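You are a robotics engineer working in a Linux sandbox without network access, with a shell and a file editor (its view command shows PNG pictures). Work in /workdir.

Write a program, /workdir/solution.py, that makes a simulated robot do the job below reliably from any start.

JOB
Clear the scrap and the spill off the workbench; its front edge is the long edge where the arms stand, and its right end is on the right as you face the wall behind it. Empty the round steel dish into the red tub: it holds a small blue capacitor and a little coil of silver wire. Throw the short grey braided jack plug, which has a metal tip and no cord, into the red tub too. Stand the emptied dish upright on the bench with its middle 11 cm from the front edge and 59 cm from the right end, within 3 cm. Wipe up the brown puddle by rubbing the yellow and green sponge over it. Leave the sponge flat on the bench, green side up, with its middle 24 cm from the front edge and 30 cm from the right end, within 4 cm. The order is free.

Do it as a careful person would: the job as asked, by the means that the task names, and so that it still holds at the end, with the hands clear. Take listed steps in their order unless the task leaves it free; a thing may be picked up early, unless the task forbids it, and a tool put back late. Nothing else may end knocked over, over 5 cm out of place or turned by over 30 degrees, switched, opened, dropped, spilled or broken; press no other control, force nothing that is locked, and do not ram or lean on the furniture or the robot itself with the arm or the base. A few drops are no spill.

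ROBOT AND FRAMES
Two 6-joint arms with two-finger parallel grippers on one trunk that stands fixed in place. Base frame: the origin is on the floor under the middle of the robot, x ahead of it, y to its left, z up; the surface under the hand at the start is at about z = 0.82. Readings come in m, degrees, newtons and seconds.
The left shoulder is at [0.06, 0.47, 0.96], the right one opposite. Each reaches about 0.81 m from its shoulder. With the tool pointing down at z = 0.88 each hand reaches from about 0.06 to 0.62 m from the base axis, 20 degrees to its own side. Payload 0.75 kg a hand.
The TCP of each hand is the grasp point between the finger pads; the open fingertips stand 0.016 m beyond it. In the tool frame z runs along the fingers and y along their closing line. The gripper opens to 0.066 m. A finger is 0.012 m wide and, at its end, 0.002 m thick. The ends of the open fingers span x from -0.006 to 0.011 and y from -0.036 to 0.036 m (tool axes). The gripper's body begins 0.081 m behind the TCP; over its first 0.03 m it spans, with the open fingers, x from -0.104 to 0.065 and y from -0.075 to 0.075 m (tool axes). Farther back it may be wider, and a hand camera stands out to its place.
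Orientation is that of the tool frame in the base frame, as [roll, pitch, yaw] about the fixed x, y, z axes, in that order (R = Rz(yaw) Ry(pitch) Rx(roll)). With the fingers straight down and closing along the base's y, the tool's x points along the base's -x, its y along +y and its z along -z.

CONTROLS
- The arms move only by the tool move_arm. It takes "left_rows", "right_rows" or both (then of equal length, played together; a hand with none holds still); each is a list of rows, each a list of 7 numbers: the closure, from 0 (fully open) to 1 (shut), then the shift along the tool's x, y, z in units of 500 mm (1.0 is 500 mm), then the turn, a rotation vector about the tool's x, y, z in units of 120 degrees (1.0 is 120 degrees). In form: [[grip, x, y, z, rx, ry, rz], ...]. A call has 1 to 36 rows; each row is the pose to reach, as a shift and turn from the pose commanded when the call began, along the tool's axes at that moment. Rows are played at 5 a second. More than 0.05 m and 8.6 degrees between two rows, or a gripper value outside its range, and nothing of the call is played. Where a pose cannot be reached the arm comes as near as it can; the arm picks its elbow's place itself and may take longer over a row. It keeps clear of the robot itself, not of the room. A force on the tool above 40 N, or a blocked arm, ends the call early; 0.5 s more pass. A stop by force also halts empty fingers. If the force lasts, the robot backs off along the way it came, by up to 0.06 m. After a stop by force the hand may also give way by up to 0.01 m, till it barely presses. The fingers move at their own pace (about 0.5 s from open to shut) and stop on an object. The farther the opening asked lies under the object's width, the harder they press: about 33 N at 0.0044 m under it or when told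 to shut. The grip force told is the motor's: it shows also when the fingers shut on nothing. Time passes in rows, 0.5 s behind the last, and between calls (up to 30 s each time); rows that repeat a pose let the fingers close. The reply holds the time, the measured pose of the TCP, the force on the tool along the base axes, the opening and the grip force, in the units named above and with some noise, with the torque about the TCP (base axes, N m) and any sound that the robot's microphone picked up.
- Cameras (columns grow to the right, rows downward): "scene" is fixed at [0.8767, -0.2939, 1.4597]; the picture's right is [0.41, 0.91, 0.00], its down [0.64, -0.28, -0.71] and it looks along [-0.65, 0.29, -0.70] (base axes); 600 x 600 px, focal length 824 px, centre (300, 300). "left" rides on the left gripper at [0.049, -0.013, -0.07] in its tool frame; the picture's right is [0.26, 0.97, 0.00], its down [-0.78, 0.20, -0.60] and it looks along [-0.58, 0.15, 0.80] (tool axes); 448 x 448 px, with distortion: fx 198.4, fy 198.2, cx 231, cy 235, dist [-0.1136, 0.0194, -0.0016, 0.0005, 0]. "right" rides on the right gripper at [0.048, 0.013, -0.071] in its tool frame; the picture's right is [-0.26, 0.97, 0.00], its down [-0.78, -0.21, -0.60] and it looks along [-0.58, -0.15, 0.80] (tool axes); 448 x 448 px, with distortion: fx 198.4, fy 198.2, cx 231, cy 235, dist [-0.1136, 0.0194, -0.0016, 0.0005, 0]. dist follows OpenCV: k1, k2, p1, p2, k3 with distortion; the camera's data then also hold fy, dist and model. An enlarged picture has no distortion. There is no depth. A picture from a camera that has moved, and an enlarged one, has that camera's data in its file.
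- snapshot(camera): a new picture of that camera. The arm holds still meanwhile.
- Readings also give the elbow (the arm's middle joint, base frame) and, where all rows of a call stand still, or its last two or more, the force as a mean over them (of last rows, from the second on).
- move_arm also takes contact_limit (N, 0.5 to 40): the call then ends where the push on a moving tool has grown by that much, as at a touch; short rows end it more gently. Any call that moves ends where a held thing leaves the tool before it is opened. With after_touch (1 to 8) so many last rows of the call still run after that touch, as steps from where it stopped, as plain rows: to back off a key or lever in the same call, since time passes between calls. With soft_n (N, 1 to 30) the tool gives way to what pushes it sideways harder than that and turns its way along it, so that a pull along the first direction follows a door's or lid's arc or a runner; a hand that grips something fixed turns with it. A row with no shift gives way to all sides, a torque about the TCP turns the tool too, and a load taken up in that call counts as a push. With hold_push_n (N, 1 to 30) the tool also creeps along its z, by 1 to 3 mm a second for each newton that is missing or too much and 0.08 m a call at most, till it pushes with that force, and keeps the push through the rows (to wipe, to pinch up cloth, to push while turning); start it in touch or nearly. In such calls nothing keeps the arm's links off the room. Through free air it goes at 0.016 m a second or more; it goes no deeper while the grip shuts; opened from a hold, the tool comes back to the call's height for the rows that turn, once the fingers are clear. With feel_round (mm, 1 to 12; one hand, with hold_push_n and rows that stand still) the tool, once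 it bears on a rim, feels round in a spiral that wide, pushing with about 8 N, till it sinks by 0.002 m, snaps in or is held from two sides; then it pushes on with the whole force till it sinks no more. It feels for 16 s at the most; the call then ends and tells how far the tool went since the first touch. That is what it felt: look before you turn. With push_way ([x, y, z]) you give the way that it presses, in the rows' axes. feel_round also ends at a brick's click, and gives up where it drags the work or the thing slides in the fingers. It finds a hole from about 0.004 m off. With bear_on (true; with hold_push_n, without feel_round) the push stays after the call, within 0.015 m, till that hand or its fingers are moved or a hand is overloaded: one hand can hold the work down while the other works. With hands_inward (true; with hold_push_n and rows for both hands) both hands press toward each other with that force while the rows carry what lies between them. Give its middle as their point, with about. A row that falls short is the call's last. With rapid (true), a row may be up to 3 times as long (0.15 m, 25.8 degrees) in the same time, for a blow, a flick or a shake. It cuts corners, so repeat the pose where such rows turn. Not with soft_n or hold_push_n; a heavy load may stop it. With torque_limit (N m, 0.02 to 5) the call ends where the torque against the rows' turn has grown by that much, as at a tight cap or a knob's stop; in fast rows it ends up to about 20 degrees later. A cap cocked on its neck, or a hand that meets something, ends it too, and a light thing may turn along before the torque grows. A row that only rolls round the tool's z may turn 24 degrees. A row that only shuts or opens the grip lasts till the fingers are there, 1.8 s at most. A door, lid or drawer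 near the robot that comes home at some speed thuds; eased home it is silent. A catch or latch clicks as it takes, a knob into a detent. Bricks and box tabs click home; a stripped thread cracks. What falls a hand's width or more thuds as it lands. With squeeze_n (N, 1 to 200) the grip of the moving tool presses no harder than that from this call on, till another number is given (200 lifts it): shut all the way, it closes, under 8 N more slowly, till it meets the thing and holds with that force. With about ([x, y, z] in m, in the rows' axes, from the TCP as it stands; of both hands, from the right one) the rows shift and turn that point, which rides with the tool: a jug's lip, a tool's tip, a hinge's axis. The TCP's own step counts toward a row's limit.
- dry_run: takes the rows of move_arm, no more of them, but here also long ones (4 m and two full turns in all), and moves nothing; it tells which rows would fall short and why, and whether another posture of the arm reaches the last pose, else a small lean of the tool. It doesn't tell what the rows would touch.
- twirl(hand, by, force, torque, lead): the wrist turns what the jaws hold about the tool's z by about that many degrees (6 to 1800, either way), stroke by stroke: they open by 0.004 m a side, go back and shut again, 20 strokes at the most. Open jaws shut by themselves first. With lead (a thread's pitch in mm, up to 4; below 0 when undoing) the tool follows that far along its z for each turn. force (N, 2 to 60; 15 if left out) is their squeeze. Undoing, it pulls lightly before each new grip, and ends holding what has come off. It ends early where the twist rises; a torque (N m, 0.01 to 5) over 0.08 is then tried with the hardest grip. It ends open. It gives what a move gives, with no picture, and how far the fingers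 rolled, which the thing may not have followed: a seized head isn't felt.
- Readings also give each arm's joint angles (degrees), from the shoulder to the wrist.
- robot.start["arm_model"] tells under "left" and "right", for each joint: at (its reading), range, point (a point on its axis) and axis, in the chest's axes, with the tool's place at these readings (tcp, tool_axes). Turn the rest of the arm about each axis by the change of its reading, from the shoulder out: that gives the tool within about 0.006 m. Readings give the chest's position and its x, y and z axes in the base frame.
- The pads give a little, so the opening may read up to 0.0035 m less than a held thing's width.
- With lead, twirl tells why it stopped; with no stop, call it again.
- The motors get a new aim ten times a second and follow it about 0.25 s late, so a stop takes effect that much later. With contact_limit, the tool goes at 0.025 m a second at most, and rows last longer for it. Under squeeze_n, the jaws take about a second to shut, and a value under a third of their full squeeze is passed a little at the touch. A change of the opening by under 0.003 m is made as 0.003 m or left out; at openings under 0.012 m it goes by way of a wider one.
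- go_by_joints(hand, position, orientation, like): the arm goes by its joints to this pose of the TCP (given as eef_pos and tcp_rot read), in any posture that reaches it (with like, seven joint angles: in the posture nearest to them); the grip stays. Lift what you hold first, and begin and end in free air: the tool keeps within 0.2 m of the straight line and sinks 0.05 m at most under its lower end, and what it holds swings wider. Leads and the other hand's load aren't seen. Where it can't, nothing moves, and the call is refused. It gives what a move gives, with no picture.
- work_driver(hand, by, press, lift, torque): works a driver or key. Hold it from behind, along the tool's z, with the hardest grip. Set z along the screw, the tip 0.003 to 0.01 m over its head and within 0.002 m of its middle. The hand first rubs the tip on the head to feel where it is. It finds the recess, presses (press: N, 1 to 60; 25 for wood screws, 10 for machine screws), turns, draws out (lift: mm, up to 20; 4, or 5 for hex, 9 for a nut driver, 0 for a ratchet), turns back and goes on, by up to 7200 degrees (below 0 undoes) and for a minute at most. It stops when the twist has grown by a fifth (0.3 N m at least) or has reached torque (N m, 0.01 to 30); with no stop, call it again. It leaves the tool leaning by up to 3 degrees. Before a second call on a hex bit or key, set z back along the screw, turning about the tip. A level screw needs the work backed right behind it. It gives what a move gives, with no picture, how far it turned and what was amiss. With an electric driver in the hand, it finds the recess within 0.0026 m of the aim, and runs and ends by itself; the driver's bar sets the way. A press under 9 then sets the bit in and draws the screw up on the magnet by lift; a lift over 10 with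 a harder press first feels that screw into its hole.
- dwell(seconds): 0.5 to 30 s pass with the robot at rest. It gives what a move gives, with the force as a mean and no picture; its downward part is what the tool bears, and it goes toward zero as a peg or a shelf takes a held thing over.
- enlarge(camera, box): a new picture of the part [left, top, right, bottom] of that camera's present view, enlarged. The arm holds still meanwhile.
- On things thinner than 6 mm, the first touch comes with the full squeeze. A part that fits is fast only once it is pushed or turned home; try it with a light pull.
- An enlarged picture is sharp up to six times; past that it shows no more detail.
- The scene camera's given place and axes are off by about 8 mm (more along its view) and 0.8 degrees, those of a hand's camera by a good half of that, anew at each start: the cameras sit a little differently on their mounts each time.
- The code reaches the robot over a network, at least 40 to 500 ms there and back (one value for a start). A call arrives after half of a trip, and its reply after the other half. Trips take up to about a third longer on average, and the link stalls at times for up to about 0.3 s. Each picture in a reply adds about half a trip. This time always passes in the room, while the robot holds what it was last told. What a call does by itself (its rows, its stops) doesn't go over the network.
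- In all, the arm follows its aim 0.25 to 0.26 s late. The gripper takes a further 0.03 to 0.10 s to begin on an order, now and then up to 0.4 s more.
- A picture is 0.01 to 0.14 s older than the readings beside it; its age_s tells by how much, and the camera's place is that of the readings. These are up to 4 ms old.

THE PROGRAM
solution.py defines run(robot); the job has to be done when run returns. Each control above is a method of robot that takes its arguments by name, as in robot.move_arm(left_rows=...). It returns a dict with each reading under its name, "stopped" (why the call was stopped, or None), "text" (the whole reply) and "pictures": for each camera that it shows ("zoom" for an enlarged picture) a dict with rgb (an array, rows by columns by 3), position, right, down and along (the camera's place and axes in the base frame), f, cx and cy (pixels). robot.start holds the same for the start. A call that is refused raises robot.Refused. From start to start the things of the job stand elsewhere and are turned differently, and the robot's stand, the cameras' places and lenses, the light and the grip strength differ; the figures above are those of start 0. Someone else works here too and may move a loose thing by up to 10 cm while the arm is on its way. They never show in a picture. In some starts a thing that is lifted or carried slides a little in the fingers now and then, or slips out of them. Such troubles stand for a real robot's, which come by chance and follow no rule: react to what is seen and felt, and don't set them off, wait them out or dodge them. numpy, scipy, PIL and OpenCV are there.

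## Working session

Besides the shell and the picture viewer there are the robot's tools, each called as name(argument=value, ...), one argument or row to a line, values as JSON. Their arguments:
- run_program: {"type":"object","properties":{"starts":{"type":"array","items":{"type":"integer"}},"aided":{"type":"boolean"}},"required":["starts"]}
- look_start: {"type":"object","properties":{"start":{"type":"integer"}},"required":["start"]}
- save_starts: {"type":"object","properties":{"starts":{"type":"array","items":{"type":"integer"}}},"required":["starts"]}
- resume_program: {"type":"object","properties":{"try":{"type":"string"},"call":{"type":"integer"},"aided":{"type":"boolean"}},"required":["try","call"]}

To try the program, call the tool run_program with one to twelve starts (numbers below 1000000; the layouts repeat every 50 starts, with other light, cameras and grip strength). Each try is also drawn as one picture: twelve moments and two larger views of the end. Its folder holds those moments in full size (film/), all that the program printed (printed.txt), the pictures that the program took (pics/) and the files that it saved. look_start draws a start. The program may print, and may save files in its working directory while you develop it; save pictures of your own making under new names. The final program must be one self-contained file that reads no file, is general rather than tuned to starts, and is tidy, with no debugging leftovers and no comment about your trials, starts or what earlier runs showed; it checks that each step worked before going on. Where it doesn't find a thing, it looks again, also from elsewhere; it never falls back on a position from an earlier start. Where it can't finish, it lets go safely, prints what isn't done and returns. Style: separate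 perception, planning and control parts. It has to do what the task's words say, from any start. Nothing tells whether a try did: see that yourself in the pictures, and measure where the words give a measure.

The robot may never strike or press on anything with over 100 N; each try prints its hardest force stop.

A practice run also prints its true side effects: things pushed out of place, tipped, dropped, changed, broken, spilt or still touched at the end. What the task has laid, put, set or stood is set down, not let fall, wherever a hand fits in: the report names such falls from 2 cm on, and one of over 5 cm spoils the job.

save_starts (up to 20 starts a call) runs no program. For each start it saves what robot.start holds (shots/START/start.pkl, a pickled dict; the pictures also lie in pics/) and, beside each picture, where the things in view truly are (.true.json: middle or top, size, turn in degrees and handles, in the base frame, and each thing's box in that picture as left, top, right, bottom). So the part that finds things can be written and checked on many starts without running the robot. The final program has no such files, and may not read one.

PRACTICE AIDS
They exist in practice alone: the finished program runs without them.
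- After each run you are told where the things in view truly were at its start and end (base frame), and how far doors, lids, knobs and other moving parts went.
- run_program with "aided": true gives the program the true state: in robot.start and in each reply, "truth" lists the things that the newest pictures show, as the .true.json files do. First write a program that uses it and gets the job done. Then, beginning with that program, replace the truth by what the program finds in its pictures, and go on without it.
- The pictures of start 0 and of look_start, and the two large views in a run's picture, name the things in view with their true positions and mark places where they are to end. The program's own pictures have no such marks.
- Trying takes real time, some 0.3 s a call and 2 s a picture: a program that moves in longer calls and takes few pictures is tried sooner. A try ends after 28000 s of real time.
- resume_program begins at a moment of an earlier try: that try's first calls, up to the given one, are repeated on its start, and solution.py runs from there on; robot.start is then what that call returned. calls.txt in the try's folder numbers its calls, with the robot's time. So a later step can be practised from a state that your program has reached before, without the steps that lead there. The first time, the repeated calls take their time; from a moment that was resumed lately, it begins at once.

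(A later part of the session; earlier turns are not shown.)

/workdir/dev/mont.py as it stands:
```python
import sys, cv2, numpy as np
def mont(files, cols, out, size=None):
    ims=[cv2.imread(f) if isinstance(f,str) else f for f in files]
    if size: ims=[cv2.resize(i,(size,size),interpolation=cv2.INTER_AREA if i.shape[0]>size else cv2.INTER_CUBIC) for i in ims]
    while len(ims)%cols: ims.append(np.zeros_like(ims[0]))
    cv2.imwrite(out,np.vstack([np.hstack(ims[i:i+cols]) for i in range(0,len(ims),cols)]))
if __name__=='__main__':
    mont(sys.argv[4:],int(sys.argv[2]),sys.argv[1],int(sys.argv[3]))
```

```bash
cd /workdir; cat src/20_plan.py
```

```text
# ---------------------------------------------------------------- planning: reach and clearance

def excess(value, easy, limit):
    """Zero up to easy, one at limit, and prohibitive beyond it."""
    share = np.maximum((value - easy) / (limit - easy), 0)
    return np.where(share > 1, 100 + share, share ** 2)


FEASIBLE = 100  # plans that cost less break no limit
EASY = 2.2  # plans that cost less keep well away from all limits


def cheapest(options):
    """The best of some plans, each of which begins with its cost."""
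    return min(options, key=lambda option: option[0])


class Arm:
    """One arm's geometry, and how its true tool pose lies against the readings."""

    def __init__(self, model, chest, camera):
        points = np.array(model["point"]) + chest
        self.camera = camera  # in the tool frame
        self.shoulder = points[1]
        self.upper, self.fore = distance(points[1], points[3]), distance(points[3], points[5])
        self.hand = distance(points[5], np.add(model["tcp"], chest))
        self.offset, self.twist = np.zeros(3), np.eye(3)

    def true(self, read):
        return Pose(read.p + self.offset, self.twist @ read.R)

    def as_read(self, true):
        return Pose(true.p - self.offset, self.twist.T @ true.R)

    def outward(self, xy):
        """The heading from the shoulder to a place."""
        return bearing(np.asarray(xy)[..., :2] - self.shoulder[:2])

    def joints(self, read):
        """The angles at waist, shoulder and elbow and the wrist's swivel, bend and roll for poses as read."""
        wrist = read.p - self.hand * read.R[..., 2]
        out, up = np.linalg.norm(wrist[..., :2] - self.shoulder[:2], axis=-1), wrist[..., 2] - self.shoulder[2]
        cosine = (out ** 2 + up ** 2 - self.upper ** 2 - self.fore ** 2) / (2 * self.upper * self.fore)
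        elbow = np.arccos(np.clip(cosine, -1, 1))
        lean = np.arctan2(out, up) - np.arctan2(self.fore * np.sin(elbow), self.upper + self.fore * np.cos(elbow))
        waist = self.outward(wrist)
        m = np.swapaxes(turn(UP, waist) @ turn(Y_AXIS, np.degrees(lean + elbow)), -1, -2) @ read.R
        rest = [lean, elbow, np.arctan2(m[..., 1, 2], m[..., 0, 2]), np.arccos(np.clip(m[..., 2, 2], -1, 1)),
                np.arctan2(m[..., 2, 1], -m[..., 2, 0])]
        return np.stack([waist, *np.degrees(rest)], -1)

    def forearm(self, joints):
        """The forearm's pose at the wrist, its z pointing away from the elbow."""
        waist, lean, elbow = np.moveaxis(joints[..., :3], -1, 0)
        upper, fore = (turn(UP, waist) @ turn(Y_AXIS, angle) for angle in (lean, lean + elbow))
        return Pose(self.shoulder + self.upper * upper[..., 2] + self.fore * fore[..., 2], fore)

    def tool(self, joints):
        swivel, bend, roll = np.moveaxis(joints[..., 3:], -1, 0)
        forearm = self.forearm(joints)
        orientation = forearm.R @ turn(UP, swivel) @ turn(Y_AXIS, bend) @ turn(UP, roll)
        return Pose(forearm.p + self.hand * orientation[..., 2], orientation)

    def links(self, poses):
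        """Points along the forearm."""
        return self.forearm(self.joints(self.as_read(poses))) @ np.outer([0, -0.08, -0.16], UP)

    def strain(self, poses):
        """The cost of poses by how near the joints come to their ends. A straight elbow reads friction as force."""
        _, lean, elbow, swivel, bend, roll = np.moveaxis(self.joints(self.as_read(poses)), -1, 0)
        return (3 * excess(-elbow, -54, -25) + excess(elbow, 130, 145) + excess(lean, 62, 77)
                + excess(-bend, -38, -16) + excess(bend, 105, 121)
                + excess(np.abs(swivel), 90, 160) + excess(np.abs(roll), 90, 165))


def tool_orientation(yaw, tilt=0.0, lean_heading=None):
    """Fingers down, closing across the heading yaw, then tilted so that they point towards lean_heading (or yaw)."""
    axis = at_height(heading((yaw if lean_heading is None else lean_heading) - 90.0), -BENCH_Z)
    return turn(axis, tilt) @ turn(UP, yaw) @ FINGERS_DOWN


def tool_yaw(poses):
    return bearing(poses.R[..., 1]) - 90


def finger_points(opening):
    """Points on the fingers' hull in the tool frame, from the tips up."""
    back = np.array([0, 0.008, 0.016, 0.026, 0.038, 0.052, 0.07])
    return np.array([(x, side * (opening / 2 + y), FINGERTIP - 0.001 - b) for b in back for side in (-1, 1)
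                     for x in (-0.005 - 0.3 * b, 0.006 + 0.22 * b) for y in (0, 0.002 + 0.48 * b)])


def box_points(xs, ys, zs):
    return [(x, y, z) for x in xs for y in ys for z in zs]


# The fingers' rail, the housing behind it, the camera in front of it, and the wrist.
BODY_POINTS = np.array(box_points((-0.035, 0.035), (-0.075, -0.037, 0, 0.037, 0.075), (-0.081, -0.111))
                       + box_points((-0.104, -0.07), (-0.025, 0.025), (-0.088, -0.135))
                       + box_points((0.065,), (-0.03, 0, 0.03), (-0.06, -0.111))
                       + [(0.04 * c, 0.04 * s, -0.17) for c, s in heading(np.arange(0, 360, 60))])
FOREARM_RADIUS = 0.045
PLATFORM_FRONT, PLATFORM_TOP = 0.183, 0.84
CRUISE_Z = BENCH_Z + TUB.height + FINGERTIP + 0.025  # an empty hand passes over the tub wherever that may be
SAFE_Z = 1.10  # and here it passes over the bottle


def keep_out(edges):
    """The back of the bench and its right rear corner, where tall tools and bottles are kept, as solid things."""
    parts = [((0.42, 0.9), (-0.1, 1.6), 0.15),  # from the front edge, from the right end, height
             ((0.275, 0.9), (-0.1, 0.13), 0.23)]
    return [Thing(Shape(np.ptp(deep), np.ptp(along), 0.0, height), edges.place(np.mean(deep), np.mean(along)),
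                  bearing(edges.inward)) for deep, along, height in parts]


class Room:
    """What stands in the way."""

    def __init__(self, things):
        self.things = [thing for thing in things if thing is not None]

    def plus(self, *things):
        return Room([*self.things, *things])

    def gap(self, points):
        """The least distance of each set of points from the things and from the robot's own platform."""
        gaps = [np.maximum(points[..., 0] - PLATFORM_FRONT, points[..., 2] - PLATFORM_TOP)]
        for thing in self.things:
            gaps.append(np.maximum(thing.outside(points), points[..., 2] - BENCH_Z - thing.shape.height))
        return np.min(gaps, axis=0).min(-1)

    def cost(self, arm, poses, opening, load=None, touched=(), margin=0.0):
        """The cost of tool poses by reach and clearance.

        Fingers and load may come near the things in touched; the hand's body keeps an added margin from all things.
        """
        whole = self.plus(*touched)
        body, links = poses @ BODY_POINTS, arm.links(poses)
        body_gap = np.minimum(whole.gap(body) - margin, body[..., 2].min(-1) - BENCH_Z)
        link_gap = np.minimum(whole.gap(links), links[..., 2].min(-1) - BENCH_Z) - FOREARM_RADIUS
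        low_points = finger_points(opening) if load is None else np.r_[finger_points(opening), load]
        return (arm.strain(poses) + excess(-body_gap, -0.03, -0.004) + excess(-link_gap, -0.05, -0.01)
                + excess(-self.gap(poses @ low_points), -0.018, -0.002))


def arm_yaw(arm, pose):
    """The tool's yaw, counted so that the way from one value to another stays within the wrist's range."""
    outward = arm.outward(pose.p)
    return outward + wrapped(tool_yaw(pose) - outward)


def route(arm, room, start, goal, opening, load=None):
    """The cost and the poses of a path of the form up, across, down. A load stays as low as it can.

    Where the straight way is out of reach, the path bows toward the shoulder.
    """
    swing = arm_yaw(arm, goal) - arm_yaw(arm, start)
    unswung = Pose(goal.p, turn(UP, -swing) @ goal.R)
    shares = np.linspace(0, 1, 3 + int(max(distance(start.p, goal.p) / 0.015, abs(swing) / 8)))
    across = Pose.stack([start.toward(unswung, share) for share in shares])
    across = Pose(across.p, turn(UP, swing * shares) @ across.R)
    inward = at_height(-heading(arm.outward(across.p)) * np.sin(np.pi * shares)[:, None], -BENCH_Z)
    lowest = max(min(start.p[2], goal.p[2]), CRUISE_Z if load is None else BENCH_Z)
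    options = []
    for least, bow in product(lowest + np.arange(0, 0.15, 0.01), (0, 0.03, 0.07)):
        path = across.shifted(np.maximum(least - across.p[:, 2:], 0) * UP + bow * inward)
        cost = room.cost(arm, path, opening, load)[1:].max() + 4 * (least - BENCH_Z) + 6 * bow
        options.append((cost, [path[k] for k in range(len(shares))] + [goal]))
    return cheapest(options)


# ---------------------------------------------------------------- planning: the steps

class Grasp(NamedTuple):
    """A way of taking a thing. Poses are the tool's, in the thing's frame."""
    cost: float
    hand: str
    opening: float
    stages: list  # on the way on to the thing; the first two are for looking at it
    grip: Pose  # once the fingers have closed


def with_tips_at(xy, height, orientation, opening):
    """The tool pose with the middle of its fingertips over xy and their lowest corner at this height."""
    tips = finger_points(opening)[:8] @ orientation.T
    return Pose(at_height(xy, height - tips[:, 2].min()) - FINGERTIP * orientation[:, 2] * (1, 1, 0), orientation)


def plan_park(arm, eye):
    """A resting pose with the arm drawn in, and swung inward as far as the eye needs to see the bench."""
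    sights = Grid((0.19, -0.32), (0.60, 0.42), 0.02).points().reshape(-1, 1, 3) - eye
    options = []
    for yaw in -np.sign(arm.shoulder[1]) * np.arange(15, 76, 15):
        pose = Pose(np.r_[arm.shoulder[:2] + 0.225 * heading(yaw), SAFE_Z], tool_orientation(yaw))
        parts = np.r_[pose @ BODY_POINTS, pose @ finger_points(FULL_OPENING), arm.links(pose)] - eye
        passing = np.linalg.norm(np.cross(sights, parts), axis=-1) / np.linalg.norm(sights, axis=-1)
        options.append((np.mean(passing.min(1) < FOREARM_RADIUS) + abs(yaw) / 2000, pose))
    return cheapest(options)[1]


def plan_view(arms, room, xy, height):
    """A tool pose whose camera sees a place from this height and about straight above; as (cost, hand, pose)."""
    options, rim = [], at_height(xy + 0.05 * heading(np.arange(0, 360, 15)))
    ways = product(range(-160, 161, 20), range(0, 51, 10), (0, 0.02, 0.035))
    for (hand, arm), (swing, tilt, short) in product(arms.items(), ways):
        outward = arm.outward(xy)
        orientation = tool_orientation(outward + swing, tilt, outward)
        pose = Pose(at_height(xy - short * heading(outward), height) - orientation @ arm.camera.p, orientation)
        rays = pose.inverse() @ rim - arm.camera.p
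        off_axis = np.degrees(np.arccos(rays @ arm.camera.R[:, 2] / np.linalg.norm(rays, axis=1)))
        x, y, _ = (arm.camera.p + rays * (FINGERTIP - arm.camera.p[2]) / rays[:, 2:]).T
        hidden = np.mean((off_axis > 46) | ((np.abs(y) > FULL_OPENING / 2 - 0.003) & (x < 0.011)))
        options.append((room.cost(arm, pose, FULL_OPENING) + 6 * hidden + 15 * short + abs(swing) / 400, hand, pose))
    return cheapest(options)


def pinch_opening(shape):
    return shape.width + 0.019


def plan_pinch(arms, room, thing, tub):
    """The best grasp across the width of a small thing, if possible by a hand that also reaches the tub."""
    grasps, opening = [], pinch_opening(thing.shape)
    drops = {hand: plan_drop(arm, room, tub, finger_points(opening))[0] for hand, arm in arms.items()}
    room = room.plus(tub)
    for (hand, arm), yaw in product(arms.items(), thing.yaw + np.arange(0, 360, 30 if thing.shape.round else 180)):
        leans = [(tilt, yaw) for tilt in (0, 12, -12, 24, -24, 36)] + list(product((8, 16), (yaw + 90, yaw - 90)))
        for tilt, lean_heading in leans:
            pose = with_tips_at(thing.xy, 0.0, tool_orientation(yaw, tilt, lean_heading), opening)
            poses = [pose.raised(height) for height in (0.065, 0.035, 0.012, 0)]
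            cost = room.cost(arm, Pose.stack(poses), opening, touched=[thing]).max()
            cost += min(drops[hand], FEASIBLE / 2) / 3 + (abs(tilt) / 30 if lean_heading == yaw else tilt / 8)
            stages = [thing.pose.inverse() @ pose for pose in poses]
            grasps.append(Grasp(cost, hand, opening, stages, stages[-1]))
    return cheapest(grasps)


DROP_OPENING = 0.022


def plan_drop(arm, room, tub, load):
    """The cost, and the tool's poses over the tub and in it, for letting go of a small thing with the points load."""
    options, outward = [], arm.outward(tub.xy)
    points = np.r_[finger_points(DROP_OPENING), load]
    for tilt, swing, height in product(range(0, 41, 10), (0, -30, 30), (0.02, 0.028, 0.036, 0.046)):
        place = tub.xy + heading(outward) * np.tan(np.radians(tilt)) * (TUB.height - height) / 2
        pose = with_tips_at(place, height, tool_orientation(outward + swing, tilt, outward), DROP_OPENING)
        pose = pose.raised(max(BENCH_Z + 0.012 - (pose @ points)[:, 2].min(), 0))
        placed = pose @ points
        free = np.maximum(-tub.outside(placed) - 0.003, placed[:, 2] - BENCH_Z - TUB.height).min()
        poses = [pose.raised(BENCH_Z + TUB.height + 0.02 - placed[:, 2].min()), pose]
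        cost = room.cost(arm, Pose.stack(poses), DROP_OPENING, touched=[tub]).max()
        options.append((cost + excess(-free, -0.016, -0.006) + 25 * height + tilt / 60, poses))
    return cheapest(options)


DISH_OPENING = 0.022
DISH_HOVER = 0.05
POUR_TILTS = np.arange(0, 131, 10)
POUR_YAWS = np.arange(-140, 141, 10)


def rim_grip(tilt, side):
    """The tool's pose in the dish's frame for a grip on its wall; the fingers point along x, tilted from upright."""
    tip_height = 0.011
    place = (0.55 * (DISH.height - tip_height) * np.tan(np.radians(tilt)), side * (DISH.corner - 0.002))
    return with_tips_at(place, tip_height, tool_orientation(0.0, tilt), 0.0).raised(-BENCH_Z)


def plan_stand(arm, room, thing, grip, content=None):
    """The yaw that best suits taking or leaving a thing with this grip, clear of its content; as (cost, Thing)."""
    yaws = np.arange(0, 360, 7.5)
    poses = Pose(np.tile(at_height(thing.xy), (len(yaws), 1)), turn(UP, yaws)) @ grip
    costs = np.maximum(*(room.cost(arm, poses.raised(up), DISH_OPENING, touched=[thing]) for up in (0, DISH_HOVER)))
    costs += np.abs(wrapped(tool_yaw(poses) - arm.outward(thing.xy))) / 300
    if content is not None:
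        gap = content.outside(poses @ finger_points(DISH_OPENING)[:16]).min(-1)
        costs += np.clip(1 - gap / 0.008, 0, 1.5)
    return costs.min(), replace(thing, yaw=yaws[costs.argmin()])


def plan_pour(arm, room, tub, grip):
    """The cost and the tool's poses for tipping the held dish over the tub, from level to past upright.

    For each part of the rim that could serve as the lip, the dish's yaw along the way is found by dynamic programming.
    """
    load = grip.inverse() @ DISH.hull[::2]
    tilts = POUR_TILTS[:, None] + 0.0 * POUR_YAWS
    yaws = arm.outward(tub.xy) - tool_yaw(grip) + POUR_YAWS + 0.0 * tilts
    apart = np.abs(np.subtract.outer(POUR_YAWS, POUR_YAWS))
    options = []
    for lip_angle in bearing(grip.p) + np.arange(80, 281, 20):
        lip = np.r_[DISH.corner * heading(lip_angle), DISH.height]
        orientations = turn(UP, yaws) @ turn(np.r_[heading(lip_angle + 90), 0], tilts)
        lips = at_height(tub.xy - 0.012 * heading(yaws + lip_angle), TUB.height + 0.016)
        lips[..., 2] += DISH.height * np.maximum(np.cos(np.radians(tilts)), 0) + np.maximum(0.008 - tilts / 5000, 0)
        tools = Pose(lips - orientations @ lip, orientations) @ grip
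        lifts = np.maximum(BENCH_Z + 0.028 - (tools @ BODY_POINTS)[..., 2].min(-1), 0)
        tools = tools.shifted(lifts[..., None] * UP)
        costs = room.plus(tub).cost(arm, tools, 0.005, load, margin=0.018) + excess(lifts, 0, 0.045) * 4
        wrist = arm.joints(arm.as_read(tools))[..., 3:]
        total, ways = costs[0], []
        for k in range(1, len(POUR_TILTS)):
            swing = np.abs(wrist[k, :, None] - wrist[k - 1, None, :]).max(-1)
            step = total + excess(apart, 0, 21) / (2 if POUR_TILTS[k] < 70 else 1) + excess(swing, 15, 45)
            ways.append(step.argmin(1))
            total = step.min(1) + costs[k]
        columns = [total.argmin()]
        for way in ways[::-1]:
            columns.insert(0, way[columns[0]])
        cost = total.min() if total.min() >= FEASIBLE else total.min() / 5
        options.append((cost, [tools[k, column] for k, column in enumerate(columns)]))
    return cheapest(options)


def plan_dish_grasp(arms, room, dish, capacitor, destination, tub=None):
    """The best grasp for bringing the dish to a place, by way of a pour into the tub if one is given."""
    options = []
    for (hand, arm), tilt, side in product(arms.items(), (20, 32, 42), (-1, 1)):
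        grip = rim_grip(tilt, side)
        cost, turned = plan_stand(arm, room.plus(tub), dish, grip, capacitor)
        cost += plan_stand(arm, room.plus(tub), Thing(DISH, destination), sagged(grip))[0] + tilt / 100
        stages = [dish.pose.inverse() @ turned.pose @ grip.raised(height) for height in (DISH_HOVER, 0.03, 0)]
        options.append((Grasp(cost, hand, DISH_OPENING, stages, stages[-1]), sagged(grip)))
    best = None
    for grasp, grip in sorted(options, key=lambda option: option[0].cost):
        if best is not None and grasp.cost >= best.cost:
            break
        if tub is not None and grasp.cost < FEASIBLE:
            grasp = grasp._replace(cost=grasp.cost + plan_pour(arms[grasp.hand], room, tub, grip)[0])
        best = cheapest([grasp, best or grasp])
    return best


def clear_place(room, shape, goal, leeway):
    """The place within leeway of the goal that keeps a thing clear of the others, whichever way it is turned."""
    places = Grid.around(goal, leeway, leeway / 8).points().reshape(-1, 3)
    away = np.linalg.norm(places[:, :2] - goal, axis=1)
    gaps = room.gap(places[:, None]) - shape.length / 2
    best = np.argmax(np.where(away <= leeway, np.minimum(gaps, 0.018) - 0.3 * away, -1))
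    if gaps[best] < 0.002:
        raise Failed("something stands in its place")
    return places[best, :2]


SPONGE_GRIP = 0.042
# The sponge is as wide as the open jaws. One finger goes down beside it and keeps nudging it while the other follows.
# For each stage: the roll, and how far the first fingertip is beside the sponge and over its top.
STRADDLE = [(18, 0.005, 0.035), (18, 0.005, 0.008), (18, 0.005, -0.009), (18, -0.002, -0.009),
            (0, -0.006, -0.009), (0, -0.008, -0.02)]


def sponge_reach(arm, places, grip):
    """The strain of bringing the held sponge to all these places at the one yaw that suits them best."""
    sponges = Pose(at_height(places)[:, None], turn(UP, np.arange(0, 360, 15.0)))
    tools = sponges @ grip
    return arm.strain(Pose(tools.p, np.broadcast_to(tools.R, tools.p.shape + (3,)))).max(0).min()


def plan_straddle(arms, room, sponge, errands):
    """The best way of getting a finger down either side of the sponge; errands are sets of places to reach with it."""
    grasps = []
    for (hand, arm), yaw, tilt, side in product(arms.items(), (0, 180), (0, 12, -12, 24, -24, 34, -34), (-1, 1)):
        level = tool_orientation(yaw, tilt)
        tip = np.array([0, side * np.sign(level[1, 1]) * FULL_OPENING / 2, FINGERTIP - 0.001])
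        ahead = level[0, 2] * 0.012
        stages = []
        for roll, beside, over in STRADDLE:
            orientation = turn(X_AXIS, -side * roll) @ level
            place = np.array([ahead, side * (FULL_OPENING / 2 + beside), SPONGE.height + over])
            stages.append(Pose(place - orientation @ tip, orientation))
        cost = room.cost(arm, sponge.pose @ Pose.stack(stages), FULL_OPENING, touched=[sponge]).max() + abs(tilt) / 30
        grip = Pose(stages[-1].p * (1, 0, 1), level)
        cost += sum(sponge_reach(arm, places, grip) for places in errands)
        grasps.append(Grasp(cost, hand, FULL_OPENING, stages, grip))
    return cheapest(grasps)


def plan_wipe(arm, room, spill, grip):
    """The cost and the tool's poses for rubbing the held sponge to and fro over the places in spill."""
    edges = np.r_[finger_points(SPONGE_GRIP), grip.inverse() @ SPONGE.hull]
    spill = spill[::len(spill) // 400 + 1]
    options = [(np.inf, None)]
    for yaw in np.arange(0, 360, 15):
        axes = heading(np.array([yaw, yaw + 90]))
        low, high = (spill @ axes.T).min(0), (spill @ axes.T).max(0)
        middle, half = (low + high) / 2, np.maximum((high - low) / 2 - (0.022, 0.0), (0, 0.022))
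        if arm.strain(Thing(SPONGE, middle @ axes, yaw).pose @ grip) >= FEASIBLE:
            continue
        stroke = np.linspace(-half[1], half[1], int(half[1] / 0.003))
        lanes = np.linspace(-half[0], half[0], int(np.ceil(half[0] / 0.014)) + 1)
        wanted = (middle + [(lane, side) for lane in lanes for side in (*stroke, *stroke[::-1])]) @ axes
        places = Grid.around(middle @ axes, 0.1, 0.004).points().reshape(-1, 3)
        tools = Pose(places, np.tile(turn(UP, yaw), (len(places), 1, 1))) @ grip
        usable = np.flatnonzero((room.gap(tools @ edges) > 0.009) & (arm.strain(tools) < FEASIBLE))
        if not len(usable):
            continue
        chosen = usable[np.linalg.norm(wanted[:, None] - places[usable, :2], axis=-1).argmin(1)]
        passes = (Thing(SPONGE, np.zeros(2), yaw).outside(spill[:, None] - places[chosen, :2]) < -0.006).sum(1)
        cost = room.cost(arm, tools[chosen], SPONGE_GRIP).max() + 60 * np.mean(np.maximum(1 - passes / 8, 0))
        cost += 100 * max(np.linalg.norm(np.diff(places[chosen], axis=0), axis=-1).max() - 0.03, 0)
        options.append((cost, [tools[k] for k in chosen[::2]]))
    return cheapest(options)


def plan_sponge_rest(arm, room, xy, grip):
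    """The cost, the sponge at rest, and the shift that draws the open jaws off along its length."""
    options = []
    for yaw, way in product(np.arange(0, 360, 15), (-1, 1)):
        sponge = Thing(SPONGE, xy, yaw)
        pose, shift = sponge.pose @ grip, np.r_[way * 0.074 * heading(yaw), 0]
        poses = Pose.stack([pose, pose.shifted(shift / 2), pose.shifted(shift), pose.shifted(shift).raised(0.04)])
        gap = room.gap(sponge.hull)
        cost = room.cost(arm, poses, FULL_OPENING).max() + excess(-gap, -0.02, 0.0)
        options.append((cost + abs(wrapped(tool_yaw(pose))) / 90 + 8 * shift[0], sponge, shift))
    return cheapest(options)
```

```bash
cd /workdir; cat src/30_control.py; cat src/15_things.py
```

```text
# ---------------------------------------------------------------- control

class Stopped(Failed):
    """A move ended early."""

    def __init__(self, reason):
        super().__init__(reason)
        row = re.search(r"row (\d+)", reason)
        self.rows_played = int(row[1]) - 1 if row else 0
        self.slip = "held thing" in reason


@dataclass(eq=False)
class Load:
    """A held thing: where it was taken, the grip it was taken with, and how it has given way since."""
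    name: str
    origin: Thing
    first_grip: Pose
    sag: np.ndarray

    @property
    def grip(self):
        return sagged(self.first_grip, self.sag)

    @property
    def points(self):
        return self.grip.inverse() @ self.origin.shape.hull


class Hand:
    """Moves one tool along true poses, taking up the sag and the play that weight and friction give its joints."""
    PLAY = np.array([0.22, 1.15, 0.45, 0.2, 0.25, 0.15])
    SAG = np.array([0, 4.5, 0, 0, 0, 0])  # for each metre that the wrist stands out
    ROWS_A_CALL = 22

    def __init__(self, robot, readings, name):
        self.robot, self.readings, self.name = robot, readings, name
        self.given_mount = self.read.inverse() @ View(readings["pictures"][name]).pose
        self.arm = Arm(readings["arm_model"][name], np.array(readings["chest position"]), self.given_mount)
        self.aim = self._holding_aim(self.arm.joints(self.read))  # the joint angles last commanded
        self.aimed_opening = FULL_OPENING
        self.load = None

    @property
    def read(self):
        orientation = Rotation.from_euler("xyz", self.readings[self.name + "_tcp_rot"], degrees=True).as_matrix()
        return Pose(np.array(self.readings[self.name + "_eef_pos"]), orientation)

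    @property
    def pose(self):
        return self.arm.true(self.read)

    @property
    def opening(self):
        return self.readings[self.name + "_width"]

    @property
    def holds(self):
        return self.opening > 0.0012 and self.readings[self.name + "_gripper_force"] > 2.5

    @property
    def bears(self):
        """Whether the tool or its load rests on something: the upward force is more than the joints' friction."""
        return self.readings[self.name + "_force"][2] > 12.5

    def _holding_aim(self, joints):
        """The command that just bears the arm's weight at these joint angles."""
        return joints - self.SAG * distance(self.arm.forearm(joints).p[:2], self.arm.shoulder[:2])

    def _send(self, steps):
        closure = float(np.clip(1 - self.aimed_opening / FULL_OPENING, 0, 1))
        rows = [np.r_[closure, step.p / 0.5, turn_between(np.eye(3), step.R) / 120].tolist() for step in steps]
        try:
            reply = self.robot.move_arm(**{self.name + "_rows": rows})
        except self.robot.Refused as refusal:
            raise Failed(f"the {self.name} arm refused a move: {refusal}") from refusal
        self.readings.update(reply)
        if reply["stopped"]:
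            self.aim = self.arm.joints(self.read)
            raise Stopped(reply["stopped"])

    def _play(self, poses):
        """One call. Each joint's command leads it by its play, in the direction in which it is to go."""
        joints = self.arm.joints(self.read)
        lead = np.clip(wrapped(self.aim - self._holding_aim(joints)), -self.PLAY, self.PLAY)
        commanded, steps = self.arm.tool(self._holding_aim(joints) + lead).inverse(), []
        for goal in self.arm.joints(self.arm.as_read(Pose.stack(poses))):
            joints, lead = goal, np.clip(lead + 6 * wrapped(goal - joints), -self.PLAY, self.PLAY)
            steps.append(commanded @ self.arm.tool(self._holding_aim(joints) + lead))
        self._send(steps)
        reached = self._holding_aim(self.arm.joints(self.read))
        driven = np.abs(lead) >= self.PLAY
        self.aim = reached + np.where(driven, lead, wrapped(self._holding_aim(joints) + lead - reached))

    def follow(self, path, step=0.02, swing=5.0):
        """Goes through the poses of a path, by at most this step and this swing in a row. Fails if the load is lost."""
        poses, slips = [self.pose], 0
        for goal in path:
            start = poses[-1]
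            angle = np.linalg.norm(turn_between(start.R, goal.R))
            count = int(max(distance(start.p, goal.p) / step, angle / swing)) + 1
            poses += [start.toward(goal, (k + 1) / count) for k in range(count)]
        del poses[0]
        while poses:
            played = self.ROWS_A_CALL
            try:
                self._play(poses[:played])
            except Stopped as stop:
                played, slips = max(stop.rows_played - 1, 0), slips + 1
                if not stop.slip or slips > 12:
                    raise
                self.set_opening(self.aimed_opening)
            if self.load and not self.holds:
                raise Failed(f"the {self.load.name} is not in the fingers")
            del poses[:played]

    def go(self, *path, step=0.004, swing=5.0, tolerance=0.002):
        """Goes slowly along a path and corrects what is left of the way, unless the tool has met something."""
        self.follow(path, step, swing)
        for _ in range(2):
            if distance(self.pose.p, path[-1].p) > tolerance and not self.bears:
                self.follow(path[-1:], 0.005)

    def set_opening(self, opening):
        """Moves the fingers and waits for them. A soft thing that gives way can end the call, so it is repeated."""
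        self.aimed_opening = opening
        for _ in range(4):
            with suppress(Stopped):
                return self._send([Pose(np.zeros(3), np.eye(3))] * 5)


class Cameras:
    """Takes pictures and ties them to one map of the bench."""

    def __init__(self, robot):
        self.robot = robot
        self.map = None
        self.tints = {}
        self.scene_pose = View(robot.start["pictures"]["scene"]).pose
        self.latest = None  # the last whole view, and the hand that took it

    def _take(self, camera):
        view = View(self.robot.snapshot(camera=camera)["pictures"][camera], self.tints.get(camera))
        self.tints[camera] = view.tint
        return view

    def scene(self):
        self.latest = self._take("scene").at(self.scene_pose), None
        return self.latest[0]

    def glance(self, hand):
        """The view from a hand at its pose as read, and the tool's pose as read."""
        view = self._take(hand.name)
        return view, view.pose @ hand.given_mount.inverse()

    def locate(self, hand, view, read, searches):
        """Finds the true pose of a hand's view and learns from it how the arm's readings err. None if it can't.

        Each search is a reach in cells of the map, and a guess of how much higher the hand is than it seems.
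        """
        mount = hand.arm.camera
        view.fingers = finger_mask(view, mount, hand.opening)
        for reach, higher in searches:
            located = self.map.locate(view.at(hand.arm.true(read).raised(higher) @ mount), reach)
            if located is not None:
                true = located.pose @ mount.inverse()
                hand.arm.offset, hand.arm.twist = true.p - read.p, true.R @ read.R.T
                return located
        return None

    def look(self, hand):
        """The view from a hand at its true pose, or failing that at the pose last learnt."""
        view, read = self.glance(hand)
        located = self.locate(hand, view, read, [(22, 0), (60, 0), (40, -0.015), (40, 0.015)])
        self.latest = located or view.at(hand.arm.true(read) @ hand.arm.camera), hand
        return self.latest[0]

    def tool_in_latest(self):
        """The true pose of the tool that took the latest view."""
        view, hand = self.latest
        return view.pose @ hand.arm.camera.inverse()

    def zoom(self, point, radius):
        """An enlarged picture of what lies round a point in the latest view."""
        view, hand = self.latest
        camera, size = hand.name if hand else "scene", view.rgb.shape[0]
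        side = int(np.clip(2 * radius * view.focal[0] / distance(point, view.pose.p), size / 6, size))
        left, top = np.clip(np.round(view.project(point) - side / 2), 0, size - side).astype(int).tolist()
        picture = self.robot.enlarge(camera=camera, box=[left, top, left + side, top + side])["pictures"]["zoom"]
        close = View(picture, view.tint).at(view.pose)
        if hand:
            close.fingers = finger_mask(close, hand.arm.camera, hand.opening)
        return close

# ---------------------------------------------------------------- perception: the things

def search_grid(near, radius, step=0.001):
    return Grid(*WORK_AREA, step) if near is None else Grid.around(near, radius, step)


def long_way(xy, view):
    """The heading of a lying rod that covers these places in a view: the way in which they seem to spread most."""
    sight = at_height(xy.mean(0)) - view.pose.p
    foreshortening = np.eye(2) - np.outer(sight[:2], sight[:2]) / (sight @ sight)
    spreads, ways = np.linalg.eig(np.cov(xy.T) @ foreshortening)
    return bearing(ways[:, spreads.real.argmax()].real)


def likeliest(ranked, near, radius):
    """The things of the pairs (doubt, thing) that lie within the radius, the least doubtful first."""
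    things = [thing for _, thing in sorted(ranked, key=lambda pair: pair[0])]
    return [thing for thing in things if near is None or distance(thing.xy, near) < radius]


def beyond_outline(view, thing, points):
    """How far points on the plane of a thing's top lie outside the thing's outline."""
    shape, eye = thing.shape, view.pose.p
    angles = np.arange(0, 360, 1.5)
    normals = heading(thing.yaw + angles)
    halves = np.array([shape.length, shape.width]) / 2 - shape.corner
    top = normals @ thing.xy + np.abs(heading(angles)) @ halves + shape.corner
    shrink = (eye[2] - BENCH_Z - shape.height) / (eye[2] - BENCH_Z - 0.0015)
    foot = normals @ eye[:2] + shrink * (top - normals @ eye[:2])
    return (points[:, :2] @ normals.T - np.maximum(top, foot)).max(1)


def find_prisms(view, shape, body, top, near, radius):
    """The prisms whose outline fits a blob of the mask body and whose top shows the mask top, the best first."""
    grid = search_grid(near, radius + 0.11)
    seen, body, top, black = view.plan(grid, shape.height, body, top, view.black)
    open_view = grown(seen & ~grown(grown(black > 0.5, -6), 8), -1)
    ranked = []
    for blob in blobs(grown(grown(seen & (blur(body, 0.8) > 0.5), 3), -3), 0.3e6 * shape.length * shape.width)[:4]:
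        contours = cv2.findContours(blob.astype(np.uint8), cv2.RETR_EXTERNAL, cv2.CHAIN_APPROX_NONE)[0]
        cells = max(contours, key=len)[::2, 0, ::-1]
        points = grid.place(cells[open_view[tuple(cells.T)]])
        if len(points) < 40:
            continue
        middle = grid.place(np.argwhere(blob).mean(0))
        sharpness = max(0.001, view.pixel_size(at_height(middle)))

        def misfit(x):
            return np.r_[beyond_outline(view, Thing(shape, x[:2], x[2]), points) - x[3], 2 * x[3]]

        lean = (middle - view.pose.p[:2]) * shape.height / (view.pose.p[2] - BENCH_Z - shape.height)
        fits = [least_squares(misfit, [*(middle + lean / 2), yaw, 0], x_scale=[0.001, 0.001, 1, 0.001], loss="cauchy",
                              f_scale=1.5 * sharpness, max_nfev=25, bounds=([-9, -9, -900, -0.003], [9, 9, 900, 0.003]))
                for yaw in range(0, 90 if shape.length == shape.width else 180, 22)]
        fit = min(fits, key=lambda fit: fit.cost)
        thing = Thing(shape, fit.x[:2], fit.x[2] % 180)
        on_outline = np.abs(fit.fun) < 0.0008 + sharpness
        face = (thing.outside(grid.points()) < -0.003) & open_view
        score = on_outline.sum() * 2 * grid.step / (shape.length + shape.width)
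        if face.sum() > 500 and top[face].mean() > 0.88 and on_outline.mean() > 0.6 and score > 0.6:
            ranked.append((-score, thing))
    return likeliest(ranked, near, radius)


def find_tubs(view, near=None, radius=0.15):
    red = view.colour("red")
    return find_prisms(view, TUB, red, red | view.black, near, radius)


def shows_corner(view, tub):
    """Whether a view that shows little of the tub bears out its place: red up to a corner of it, and none beyond."""
    grid = Grid.around(tub.xy, 0.15)
    seen, red = view.plan(grid, TUB.height, view.colour("red"))
    points = grid.place(np.argwhere(grown(grown(seen & (red > 0.5), -2), 2)))
    beyond = beyond_outline(view, tub, points)
    outline = points[beyond > -0.003]
    return (len(outline) > 120 and np.sum(beyond > 0.005) < 0.2 * len(outline)
            and np.linalg.eigvalsh(np.cov(outline.T))[0] > 0.005 ** 2)


def find_sponges(view, near=None, radius=0.15):
    """Sponges that lie green side up."""
    return find_prisms(view, SPONGE, view.colour("yellow to green"), view.colour("green"), near, radius)


def sharpest_rim(view, xy):
    """The place close to xy at which a dish has the sharpest edge along its rim."""
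    places = xy + np.moveaxis(np.mgrid[-6:7, -6:7], 0, -1).reshape(-1, 2) * 0.0003
    rings = np.array([(DISH.corner + gap) * heading(np.arange(0, 360, 4.0)) for gap in (-0.0013, 0, 0.0013)])
    uv = view.project(at_height(places[:, None, None] + rings, DISH.height))
    inner, middle, outer = np.moveaxis(sample(view.light, uv), 1, 0)
    shown = view.shows(uv[:, 1])
    edge = np.tanh((np.abs(inner - middle) + np.abs(outer - middle)) / 0.5) * shown
    return places[np.argmax(edge.sum(1) / np.maximum(shown.sum(1), 30))]


def find_dishes(view, near=None, radius=0.15):
    """Upright dishes, the likeliest first: a round, pale rim about a colourless inside with light and shade."""
    grid = search_grid(near, radius + 0.05)
    seen, light, chroma, black = view.plan(grid, DISH.height, view.light, view.chroma, view.black)
    usable = grown(seen, -2)
    dx, dy = np.gradient(blur(light, 0.9))
    slope = (dx + 1j * dy) ** 2
    edge = slope / (np.abs(slope) + 0.03 ** 2)
    size = int(DISH.corner / grid.step) + 4
    offsets = np.add.outer(np.arange(-size, size + 1), 1j * np.arange(-size, size + 1))
    ring = np.exp(-0.5 * ((np.abs(offsets) - DISH.corner / grid.step) / 1.2) ** 2)
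    radial = ring / ring.sum() * np.exp(2j * np.angle(offsets))
    inside = np.abs(offsets) < DISH.corner / grid.step - 3

    def gather(image, kernel):
        return cv2.filter2D(np.float32(image * usable), -1, np.float32(kernel), borderType=cv2.BORDER_CONSTANT)

    def mean(image, kernel):
        return gather(image, kernel) / np.maximum(gather(1, kernel), 1)

    shown, smooth = gather(1, ring / ring.sum()), blur(light, 1.5)
    score = (gather(edge.real, radial.real) + gather(edge.imag, radial.imag)) / np.maximum(shown, 0.6)
    score *= (1 - mean(chroma > 0.2, ring)) * (1 - mean(light < -0.6, ring) / 2) * (shown > 0.4)
    gleam, variance = mean(smooth > 0.15, inside), mean(smooth ** 2, inside) - mean(smooth, inside) ** 2
    score *= (mean((chroma > 0.2) | (black > 0.5), inside) < 0.36) & (gleam > 0.1) & (gleam < 0.65) & (variance > 0.04)
    ranked = []
    for peak in blobs(grown(score > 0.3, 10), 1):
        xy = grid.place(np.unravel_index((score * peak).argmax(), score.shape))
        ranked.append((-score[peak].max(), Thing(DISH, sharpest_rim(view, xy))))
    return likeliest(ranked, near, radius)


# How a dish that is held by its wall usually gives way, and how much that varies: a shift (outward, along
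# the wall, upward) and a turn about these axes.
USUAL_SAG = np.array([0, 0, -0.001, 0, -9, 0])
SAG_SPREAD = np.array([0.0015, 0.0001, 0.004, 9, 8, 5])


def sagged(grip, sag=USUAL_SAG):
    """The tool's pose in the dish's frame once the dish has given way about the pinched part of its wall."""
    wall = Pose(np.r_[DISH.corner * heading(bearing(grip.p)), 0.022], turn(UP, bearing(grip.p)))
    return wall @ Pose(sag[..., :3], turn(sag[..., 3:], 1.0)).inverse() @ wall.inverse() @ grip


def find_sag(view, tool, grip, last):
    """How the dish that was taken with this grip has given way, by its rim; the last sag if no rim shows."""
    down, right = np.gradient(blur(view.light, 0.7))
    slope = (right + 1j * down) ** 2
    edge = slope / (np.abs(slope) + 0.06 ** 2) * ~view.fingers
    rim = np.c_[DISH.corner * heading(np.arange(0, 360, 4.0)), np.full(90, DISH.height)]
    random = np.random.default_rng(0)
    sags = last + SAG_SPREAD * random.normal(size=(3000, 6)) * random.uniform(0.2, 1.8, (3000, 1))
    for sigma, scatter in ((3, 0.35), (2, 0.25), (1.5, 0.15), (1, 0.1), (0.7, 0.05), (0.7, 0)):
        dishes = tool @ sagged(grip, sags).inverse()
        uv = view.project(dishes @ rim)
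        tangent = (np.roll(uv, 1, -2) - np.roll(uv, -1, -2)) @ (1, 1j)
        along = sample(blur(edge.real, sigma), uv) + 1j * sample(blur(edge.imag, sigma), uv)
        over_rim = ((view.pose.p - dishes.p) * dishes.R[..., 2]).sum(-1) - DISH.height
        score = -(along * np.conj(tangent / np.abs(tangent)) ** 2).real.mean(-1) * np.clip(over_rim / 0.01, 0, 1)
        score = score * (1 + sigma / 4) - 0.012 * (((sags - last) / SAG_SPREAD) ** 2).sum(1)
        best = sags[np.argsort(-score)[:60]]
        sags = np.r_[best, np.repeat(best, 16, axis=0) + scatter * SAG_SPREAD * random.normal(size=(960, 6))]
    return best[0] if score.max() > 0.22 else last


def strays(view, grid, height):
    """Small things that lie alone on the bench, as (Thing with its measured size, contrast, gleam, chroma)."""
    seen, light, chroma, black = view.plan(grid, height, view.light, view.chroma, view.black)
    per_mm = 0.001 / grid.step
    large = blobs(grown((chroma > 0.2) | (black > 0.5), -int(2 * per_mm)), 350 * per_mm ** 2)
    usable = seen & ~grown(np.any(large, axis=0), int(4 * per_mm)) if large else seen
    ground = masked_blur(light, usable, 5 * per_mm)
    detail = blur(np.abs(blur(light, 0.7 * per_mm) - blur(light, 2 * per_mm)), 3 * per_mm)
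    speckled = detail > 0.5 * np.median(detail[usable]) if usable.any() else usable
    for _ in range(2):
        oddness = np.sqrt(blur((blur(light, 0.5 * per_mm) - ground) ** 2 * usable, 1.3 * per_mm))
        usual = np.median(oddness[usable]) if usable.any() else 1.0
        odd = usable & (oddness > 0.045 + 1.7 * usual)
        ground = masked_blur(light, usable & ~grown(odd, int(per_mm)), 6 * per_mm)
    found = []
    for blob in blobs(grown(grown(odd, int(2 * per_mm)), -int(2 * per_mm)), 50 * per_mm ** 2):
        cells = np.argwhere(blob)
        if len(cells) > 1100 * per_mm ** 2:
            continue
        points = grid.place(cells)
        weights = np.minimum(oddness[blob], 0.3)
        axes = np.linalg.eigh(np.cov(points.T, aweights=weights))[1].T[::-1]
        low, high = np.percentile(points @ axes.T, [1, 99], axis=0)
        middle = [(low[0] + high[0]) / 2, np.average(points @ axes[1], weights=weights)] @ axes
        thing = Thing(Shape(*(high - low), 0.0, 2 * height), middle, bearing(axes[0]))
        margin = 12 * int(per_mm)
        window = tuple(slice(max(a - margin, 0), b + margin) for a, b in zip(cells.min(0), cells.max(0)))
        around = grown(blob[window], 7 * int(per_mm)) & ~grown(blob[window], 2 * int(per_mm))
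        if (usable & ~odd & speckled & (np.abs(ground) < 0.55))[window][around].mean() > 0.72:
            gleam = np.percentile((light - ground)[blob], 90)
            found.append((thing, oddness[blob].mean(), gleam, np.median(chroma[blob])))
    return found


def find_plugs(view, near=None, radius=0.15):
    """Grey things of the plug's size that lie alone on the bench, the likeliest first.

    Blur and shadow add to the width, a slanting view adds some of the height, and from afar the tip may not show.
    """
    fine = near is not None and view.pixel_size(at_height(near)) < 0.0008
    grid = search_grid(near, radius + 0.04, 0.0005 if fine else 0.001)
    ranked = []
    for thing, contrast, _, chroma in strays(view, grid, PLUG.height / 2):
        sight = thing.pose.R.T @ (view.pose.p - thing.pose.p)
        length, width = (thing.shape.length, thing.shape.width) - 0.005 * np.abs(sight[:2] / sight[2])
        shortest = max(0.042 - 14 * view.pixel_size(thing.pose.p), 0.024)
        if shortest < length < 0.053 and 0.008 < width < min(length / 1.9, 0.024) and contrast > 0.14 and chroma < 0.13:
            ranked.append((np.hypot(length - 0.045, width - 0.013), Thing(PLUG, thing.xy, thing.yaw)))
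    return likeliest(ranked, near, radius)


def find_capacitors(view, near=None, radius=0.15, floor=0.0, any_shape=False):
    """Blue things of the capacitor's size and shape, or of any shape, that lie at this height over the bench."""
    grid = search_grid(near, radius + 0.02)
    seen, blue = view.plan(grid, floor + CAPACITOR.height / 2, view.colour("blue"))
    ranked = []
    for blob in blobs(grown(grown(seen & (blue > 0.5), 2), -2), 70):
        points = grid.place(np.argwhere(blob))
        way = long_way(points, view)
        length, width = np.ptp(points @ heading(way)), np.ptp(points @ heading(way + 90))
        if len(points) < 700 and (any_shape or length < min(0.036, 3 * width)):
            ranked.append((abs(len(points) - 250), Thing(CAPACITOR, points.mean(0), way)))
    return likeliest(ranked, near, radius)


def find_coils(view, near=None, radius=0.15):
    """Gleaming, colourless things of the coil's size that lie alone on the bench, the brightest first."""
    ranked = []
    for thing, contrast, gleam, chroma in strays(view, search_grid(near, radius + 0.03), COIL.height / 2):
        if 0.018 < thing.shape.length < 0.034 and 0.01 < thing.shape.width < 0.025:
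            if contrast > 0.18 and gleam > 0.28 and chroma < 0.09:
                ranked.append((-gleam, Thing(COIL, thing.xy)))
    return likeliest(ranked, near, radius)


def find_puddles(view):
    """Wide, dark brown patches, the largest first; each as the places that it covers, one a square millimetre."""
    grid = Grid(*WORK_AREA)
    seen, brown, light = view.plan(grid, 0.0, view.colour("brown") & (view.light < -0.15), view.light)
    brown = grown(seen & (brown > 0.5), -1)
    dark = [filled(blob) for blob in blobs(grown(grown(brown, 6), -5), 700) if np.median(light[blob & brown]) < -0.55]
    return sorted((grid.place(np.argwhere(patch)) for patch in dark if grown(patch, -14).any()), key=len, reverse=True)


def find_stains(view, near):
    """The wet places round a point, one for each square millimetre, and the share of the bench there that is in sight.

    Where the liquid glares, only a thin rim is brown, so each patch is filled in.
    """
    grid = Grid.around(near, 0.09, 0.0005)
    seen, brown, black = view.plan(grid, 0.0, view.colour("brown") & (view.light < -0.1), view.black)
    brown, wet = grown(seen, -8) & (brown > 0.5), np.zeros(grid.shape, bool)
    for blob in blobs(grown(brown, 4), 200):
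        wet |= filled(blob & brown)
    inner = np.linalg.norm(grid.points()[..., :2] - near, axis=-1) < 0.06
    return grid.place(2 * np.argwhere(wet[::2, ::2])), np.mean((wet | (seen & (black < 0.5)))[inner])


def tub_contents(view, tub):
    """The scrap that a close view from above shows in the tub. The coil is the grey that the others don't explain."""
    grid = Grid.around(tub.xy, 0.075, 0.0005)
    points, cells_a_mm2 = grid.points(0.006), 4
    seen, chroma, blue = view.plan(grid, 0.006, view.chroma, view.colour("blue"))
    eye = view.pose.p
    opening = tub.outside(eye + (points - eye) * (eye[2] - BENCH_Z - TUB.height) / (eye[2] - points[..., 2:])) < -0.005
    inside = opening & grown(seen, -3)
    if inside.sum() < opening.sum() / 3:
        return set()
    grey, blue = inside & (chroma < 0.55 * np.median(chroma[inside])), inside & (blue > 0.5)
    solid = grown(grown(grown(grey & ~grown(blue, 6), 1), -6), 5)
    contents = set()
    for name, mask, least, length, width in (("capacitor", blue, 50, 0.056, 0.018), ("plug", solid, 135, 0.068, 0.011)):
        for blob in blobs(mask, least * cells_a_mm2)[:1]:
            contents.add(name)
            xy = points[blob][:, :2]
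            way = long_way(xy, view)
            on_end = np.ptp(xy @ heading(way)) < 0.017 and blob.sum() > 120 * cells_a_mm2
            with_pins = Thing(Shape(width if on_end else length, width, 0, 0), xy.mean(0), way).outside(points) < 0
            grey &= ~with_pins | (solid & ~blob)
    may_be_plug = "plug" not in contents and inside.sum() <= 0.95 * opening.sum()
    if np.sum(blobs(grey, 3 * cells_a_mm2)) > 14 * cells_a_mm2 and not may_be_plug:
        contents.add("coil")
    return contents
```

```bash
cd /workdir; ls runs | tail -14; ls runs/043_start1338 runs/043_start1338/film; cat runs/043_start1338/printed.txt | tail -20; ls runs/043_start1338/pics | grep png | wc -l; cat dev/pm.py dev/ends.py
```

```text
042_start1226
042_start1227
042_start1228
042_start1229
043_start1330
043_start1331
043_start1332
043_start1333
043_start1334
043_start1335
043_start1336
043_start1337
043_start1338
043_start1339
runs/043_start1338:
calls.txt
film
film.png
pics
printed.txt
solution.py

runs/043_start1338/film:
00_0s.png
01_52s.png
02_95s.png
03_140s.png
04_177s.png
05_247s.png
06_350s.png
07_446s.png
08_532s.png
09_576s.png
10_697s.png
11_783s.png
Done.
138
import sys,glob,cv2,os
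sys.path.insert(0,'/workdir/dev')
from mont import mont
run,a,b=sys.argv[1],int(sys.argv[2]),int(sys.argv[3]); cols=int(sys.argv[4]) if len(sys.argv)>4 else 5; size=int(sys.argv[5]) if len(sys.argv)>5 else 300
fs=[f for f in sorted(glob.glob('/workdir/runs/*%s/pics/*.png'%run)) if a<=int(os.path.basename(f)[:3])<=b]
ims=[]
for f in fs:
    im=cv2.resize(cv2.imread(f),(size,size),interpolation=cv2.INTER_AREA); im=(255*(im/255.)**0.75).astype('uint8'); cv2.putText(im,os.path.basename(f)[:-4],(4,16),0,0.5,(0,255,255),1); ims.append(im)
mont(ims,cols,'/workdir/dev/m1.png')
import sys,glob,cv2,numpy as np,os
sys.path.insert(0,'/workdir/dev')
from mont import mont
run=sys.argv[1]; ims=[]
for d in sorted(glob.glob('/workdir/runs/%s_*'%run)):
  for kind in ('scene','zoom'):
    f=sorted(glob.glob(d+'/pics/*_%s.png'%kind))[-1]
    im=cv2.imread(f); im=cv2.resize(im,(300,300),interpolation=cv2.INTER_AREA)
    cv2.putText(im,d.split('start')[-1]+' '+os.path.basename(f),(4,16),0,0.5,(0,255,255),1); ims.append(im)
mont(ims[::2]+ims[1::2],5,'/workdir/dev/m1.png')
```

```bash
cd /workdir; python -B dev/pm.py 043_start1338 88 135 5 300; sed -n 88,135p runs/043_start1338/calls.txt | cut -c1-200
```

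```text
88 227.6 s move_arm
89 227.8 s snapshot
90 232.3 s move_arm
91 232.6 s snapshot
92 239.1 s move_arm
93 240.1 s move_arm
94 240.3 s snapshot
95 241.5 s snapshot
96 246.9 s move_arm
97 247.1 s snapshot
98 250.2 s move_arm
99 252.0 s move_arm
100 255.4 s move_arm
101 257.9 s move_arm
102 263.6 s move_arm
103 268.0 s move_arm
104 273.4 s move_arm
105 276.0 s move_arm
106 276.3 s snapshot
107 278.6 s move_arm
108 278.8 s snapshot
109 280.7 s enlarge
110 284.2 s move_arm
111 284.5 s snapshot
112 287.1 s move_arm
113 287.4 s snapshot
114 289.2 s enlarge
115 294.7 s move_arm
116 297.1 s move_arm
117 297.4 s snapshot
118 298.7 s enlarge
119 305.0 s move_arm
120 307.4 s move_arm
121 307.6 s snapshot
122 309.8 s move_arm
123 310.1 s snapshot
124 311.7 s enlarge
125 317.4 s move_arm
126 319.7 s move_arm
127 325.8 s move_arm
128 328.4 s move_arm
129 328.6 s snapshot
130 331.0 s move_arm
131 331.2 s snapshot
132 332.9 s enlarge
133 336.5 s move_arm
134 336.7 s snapshot
135 339.1 s move_arm
```

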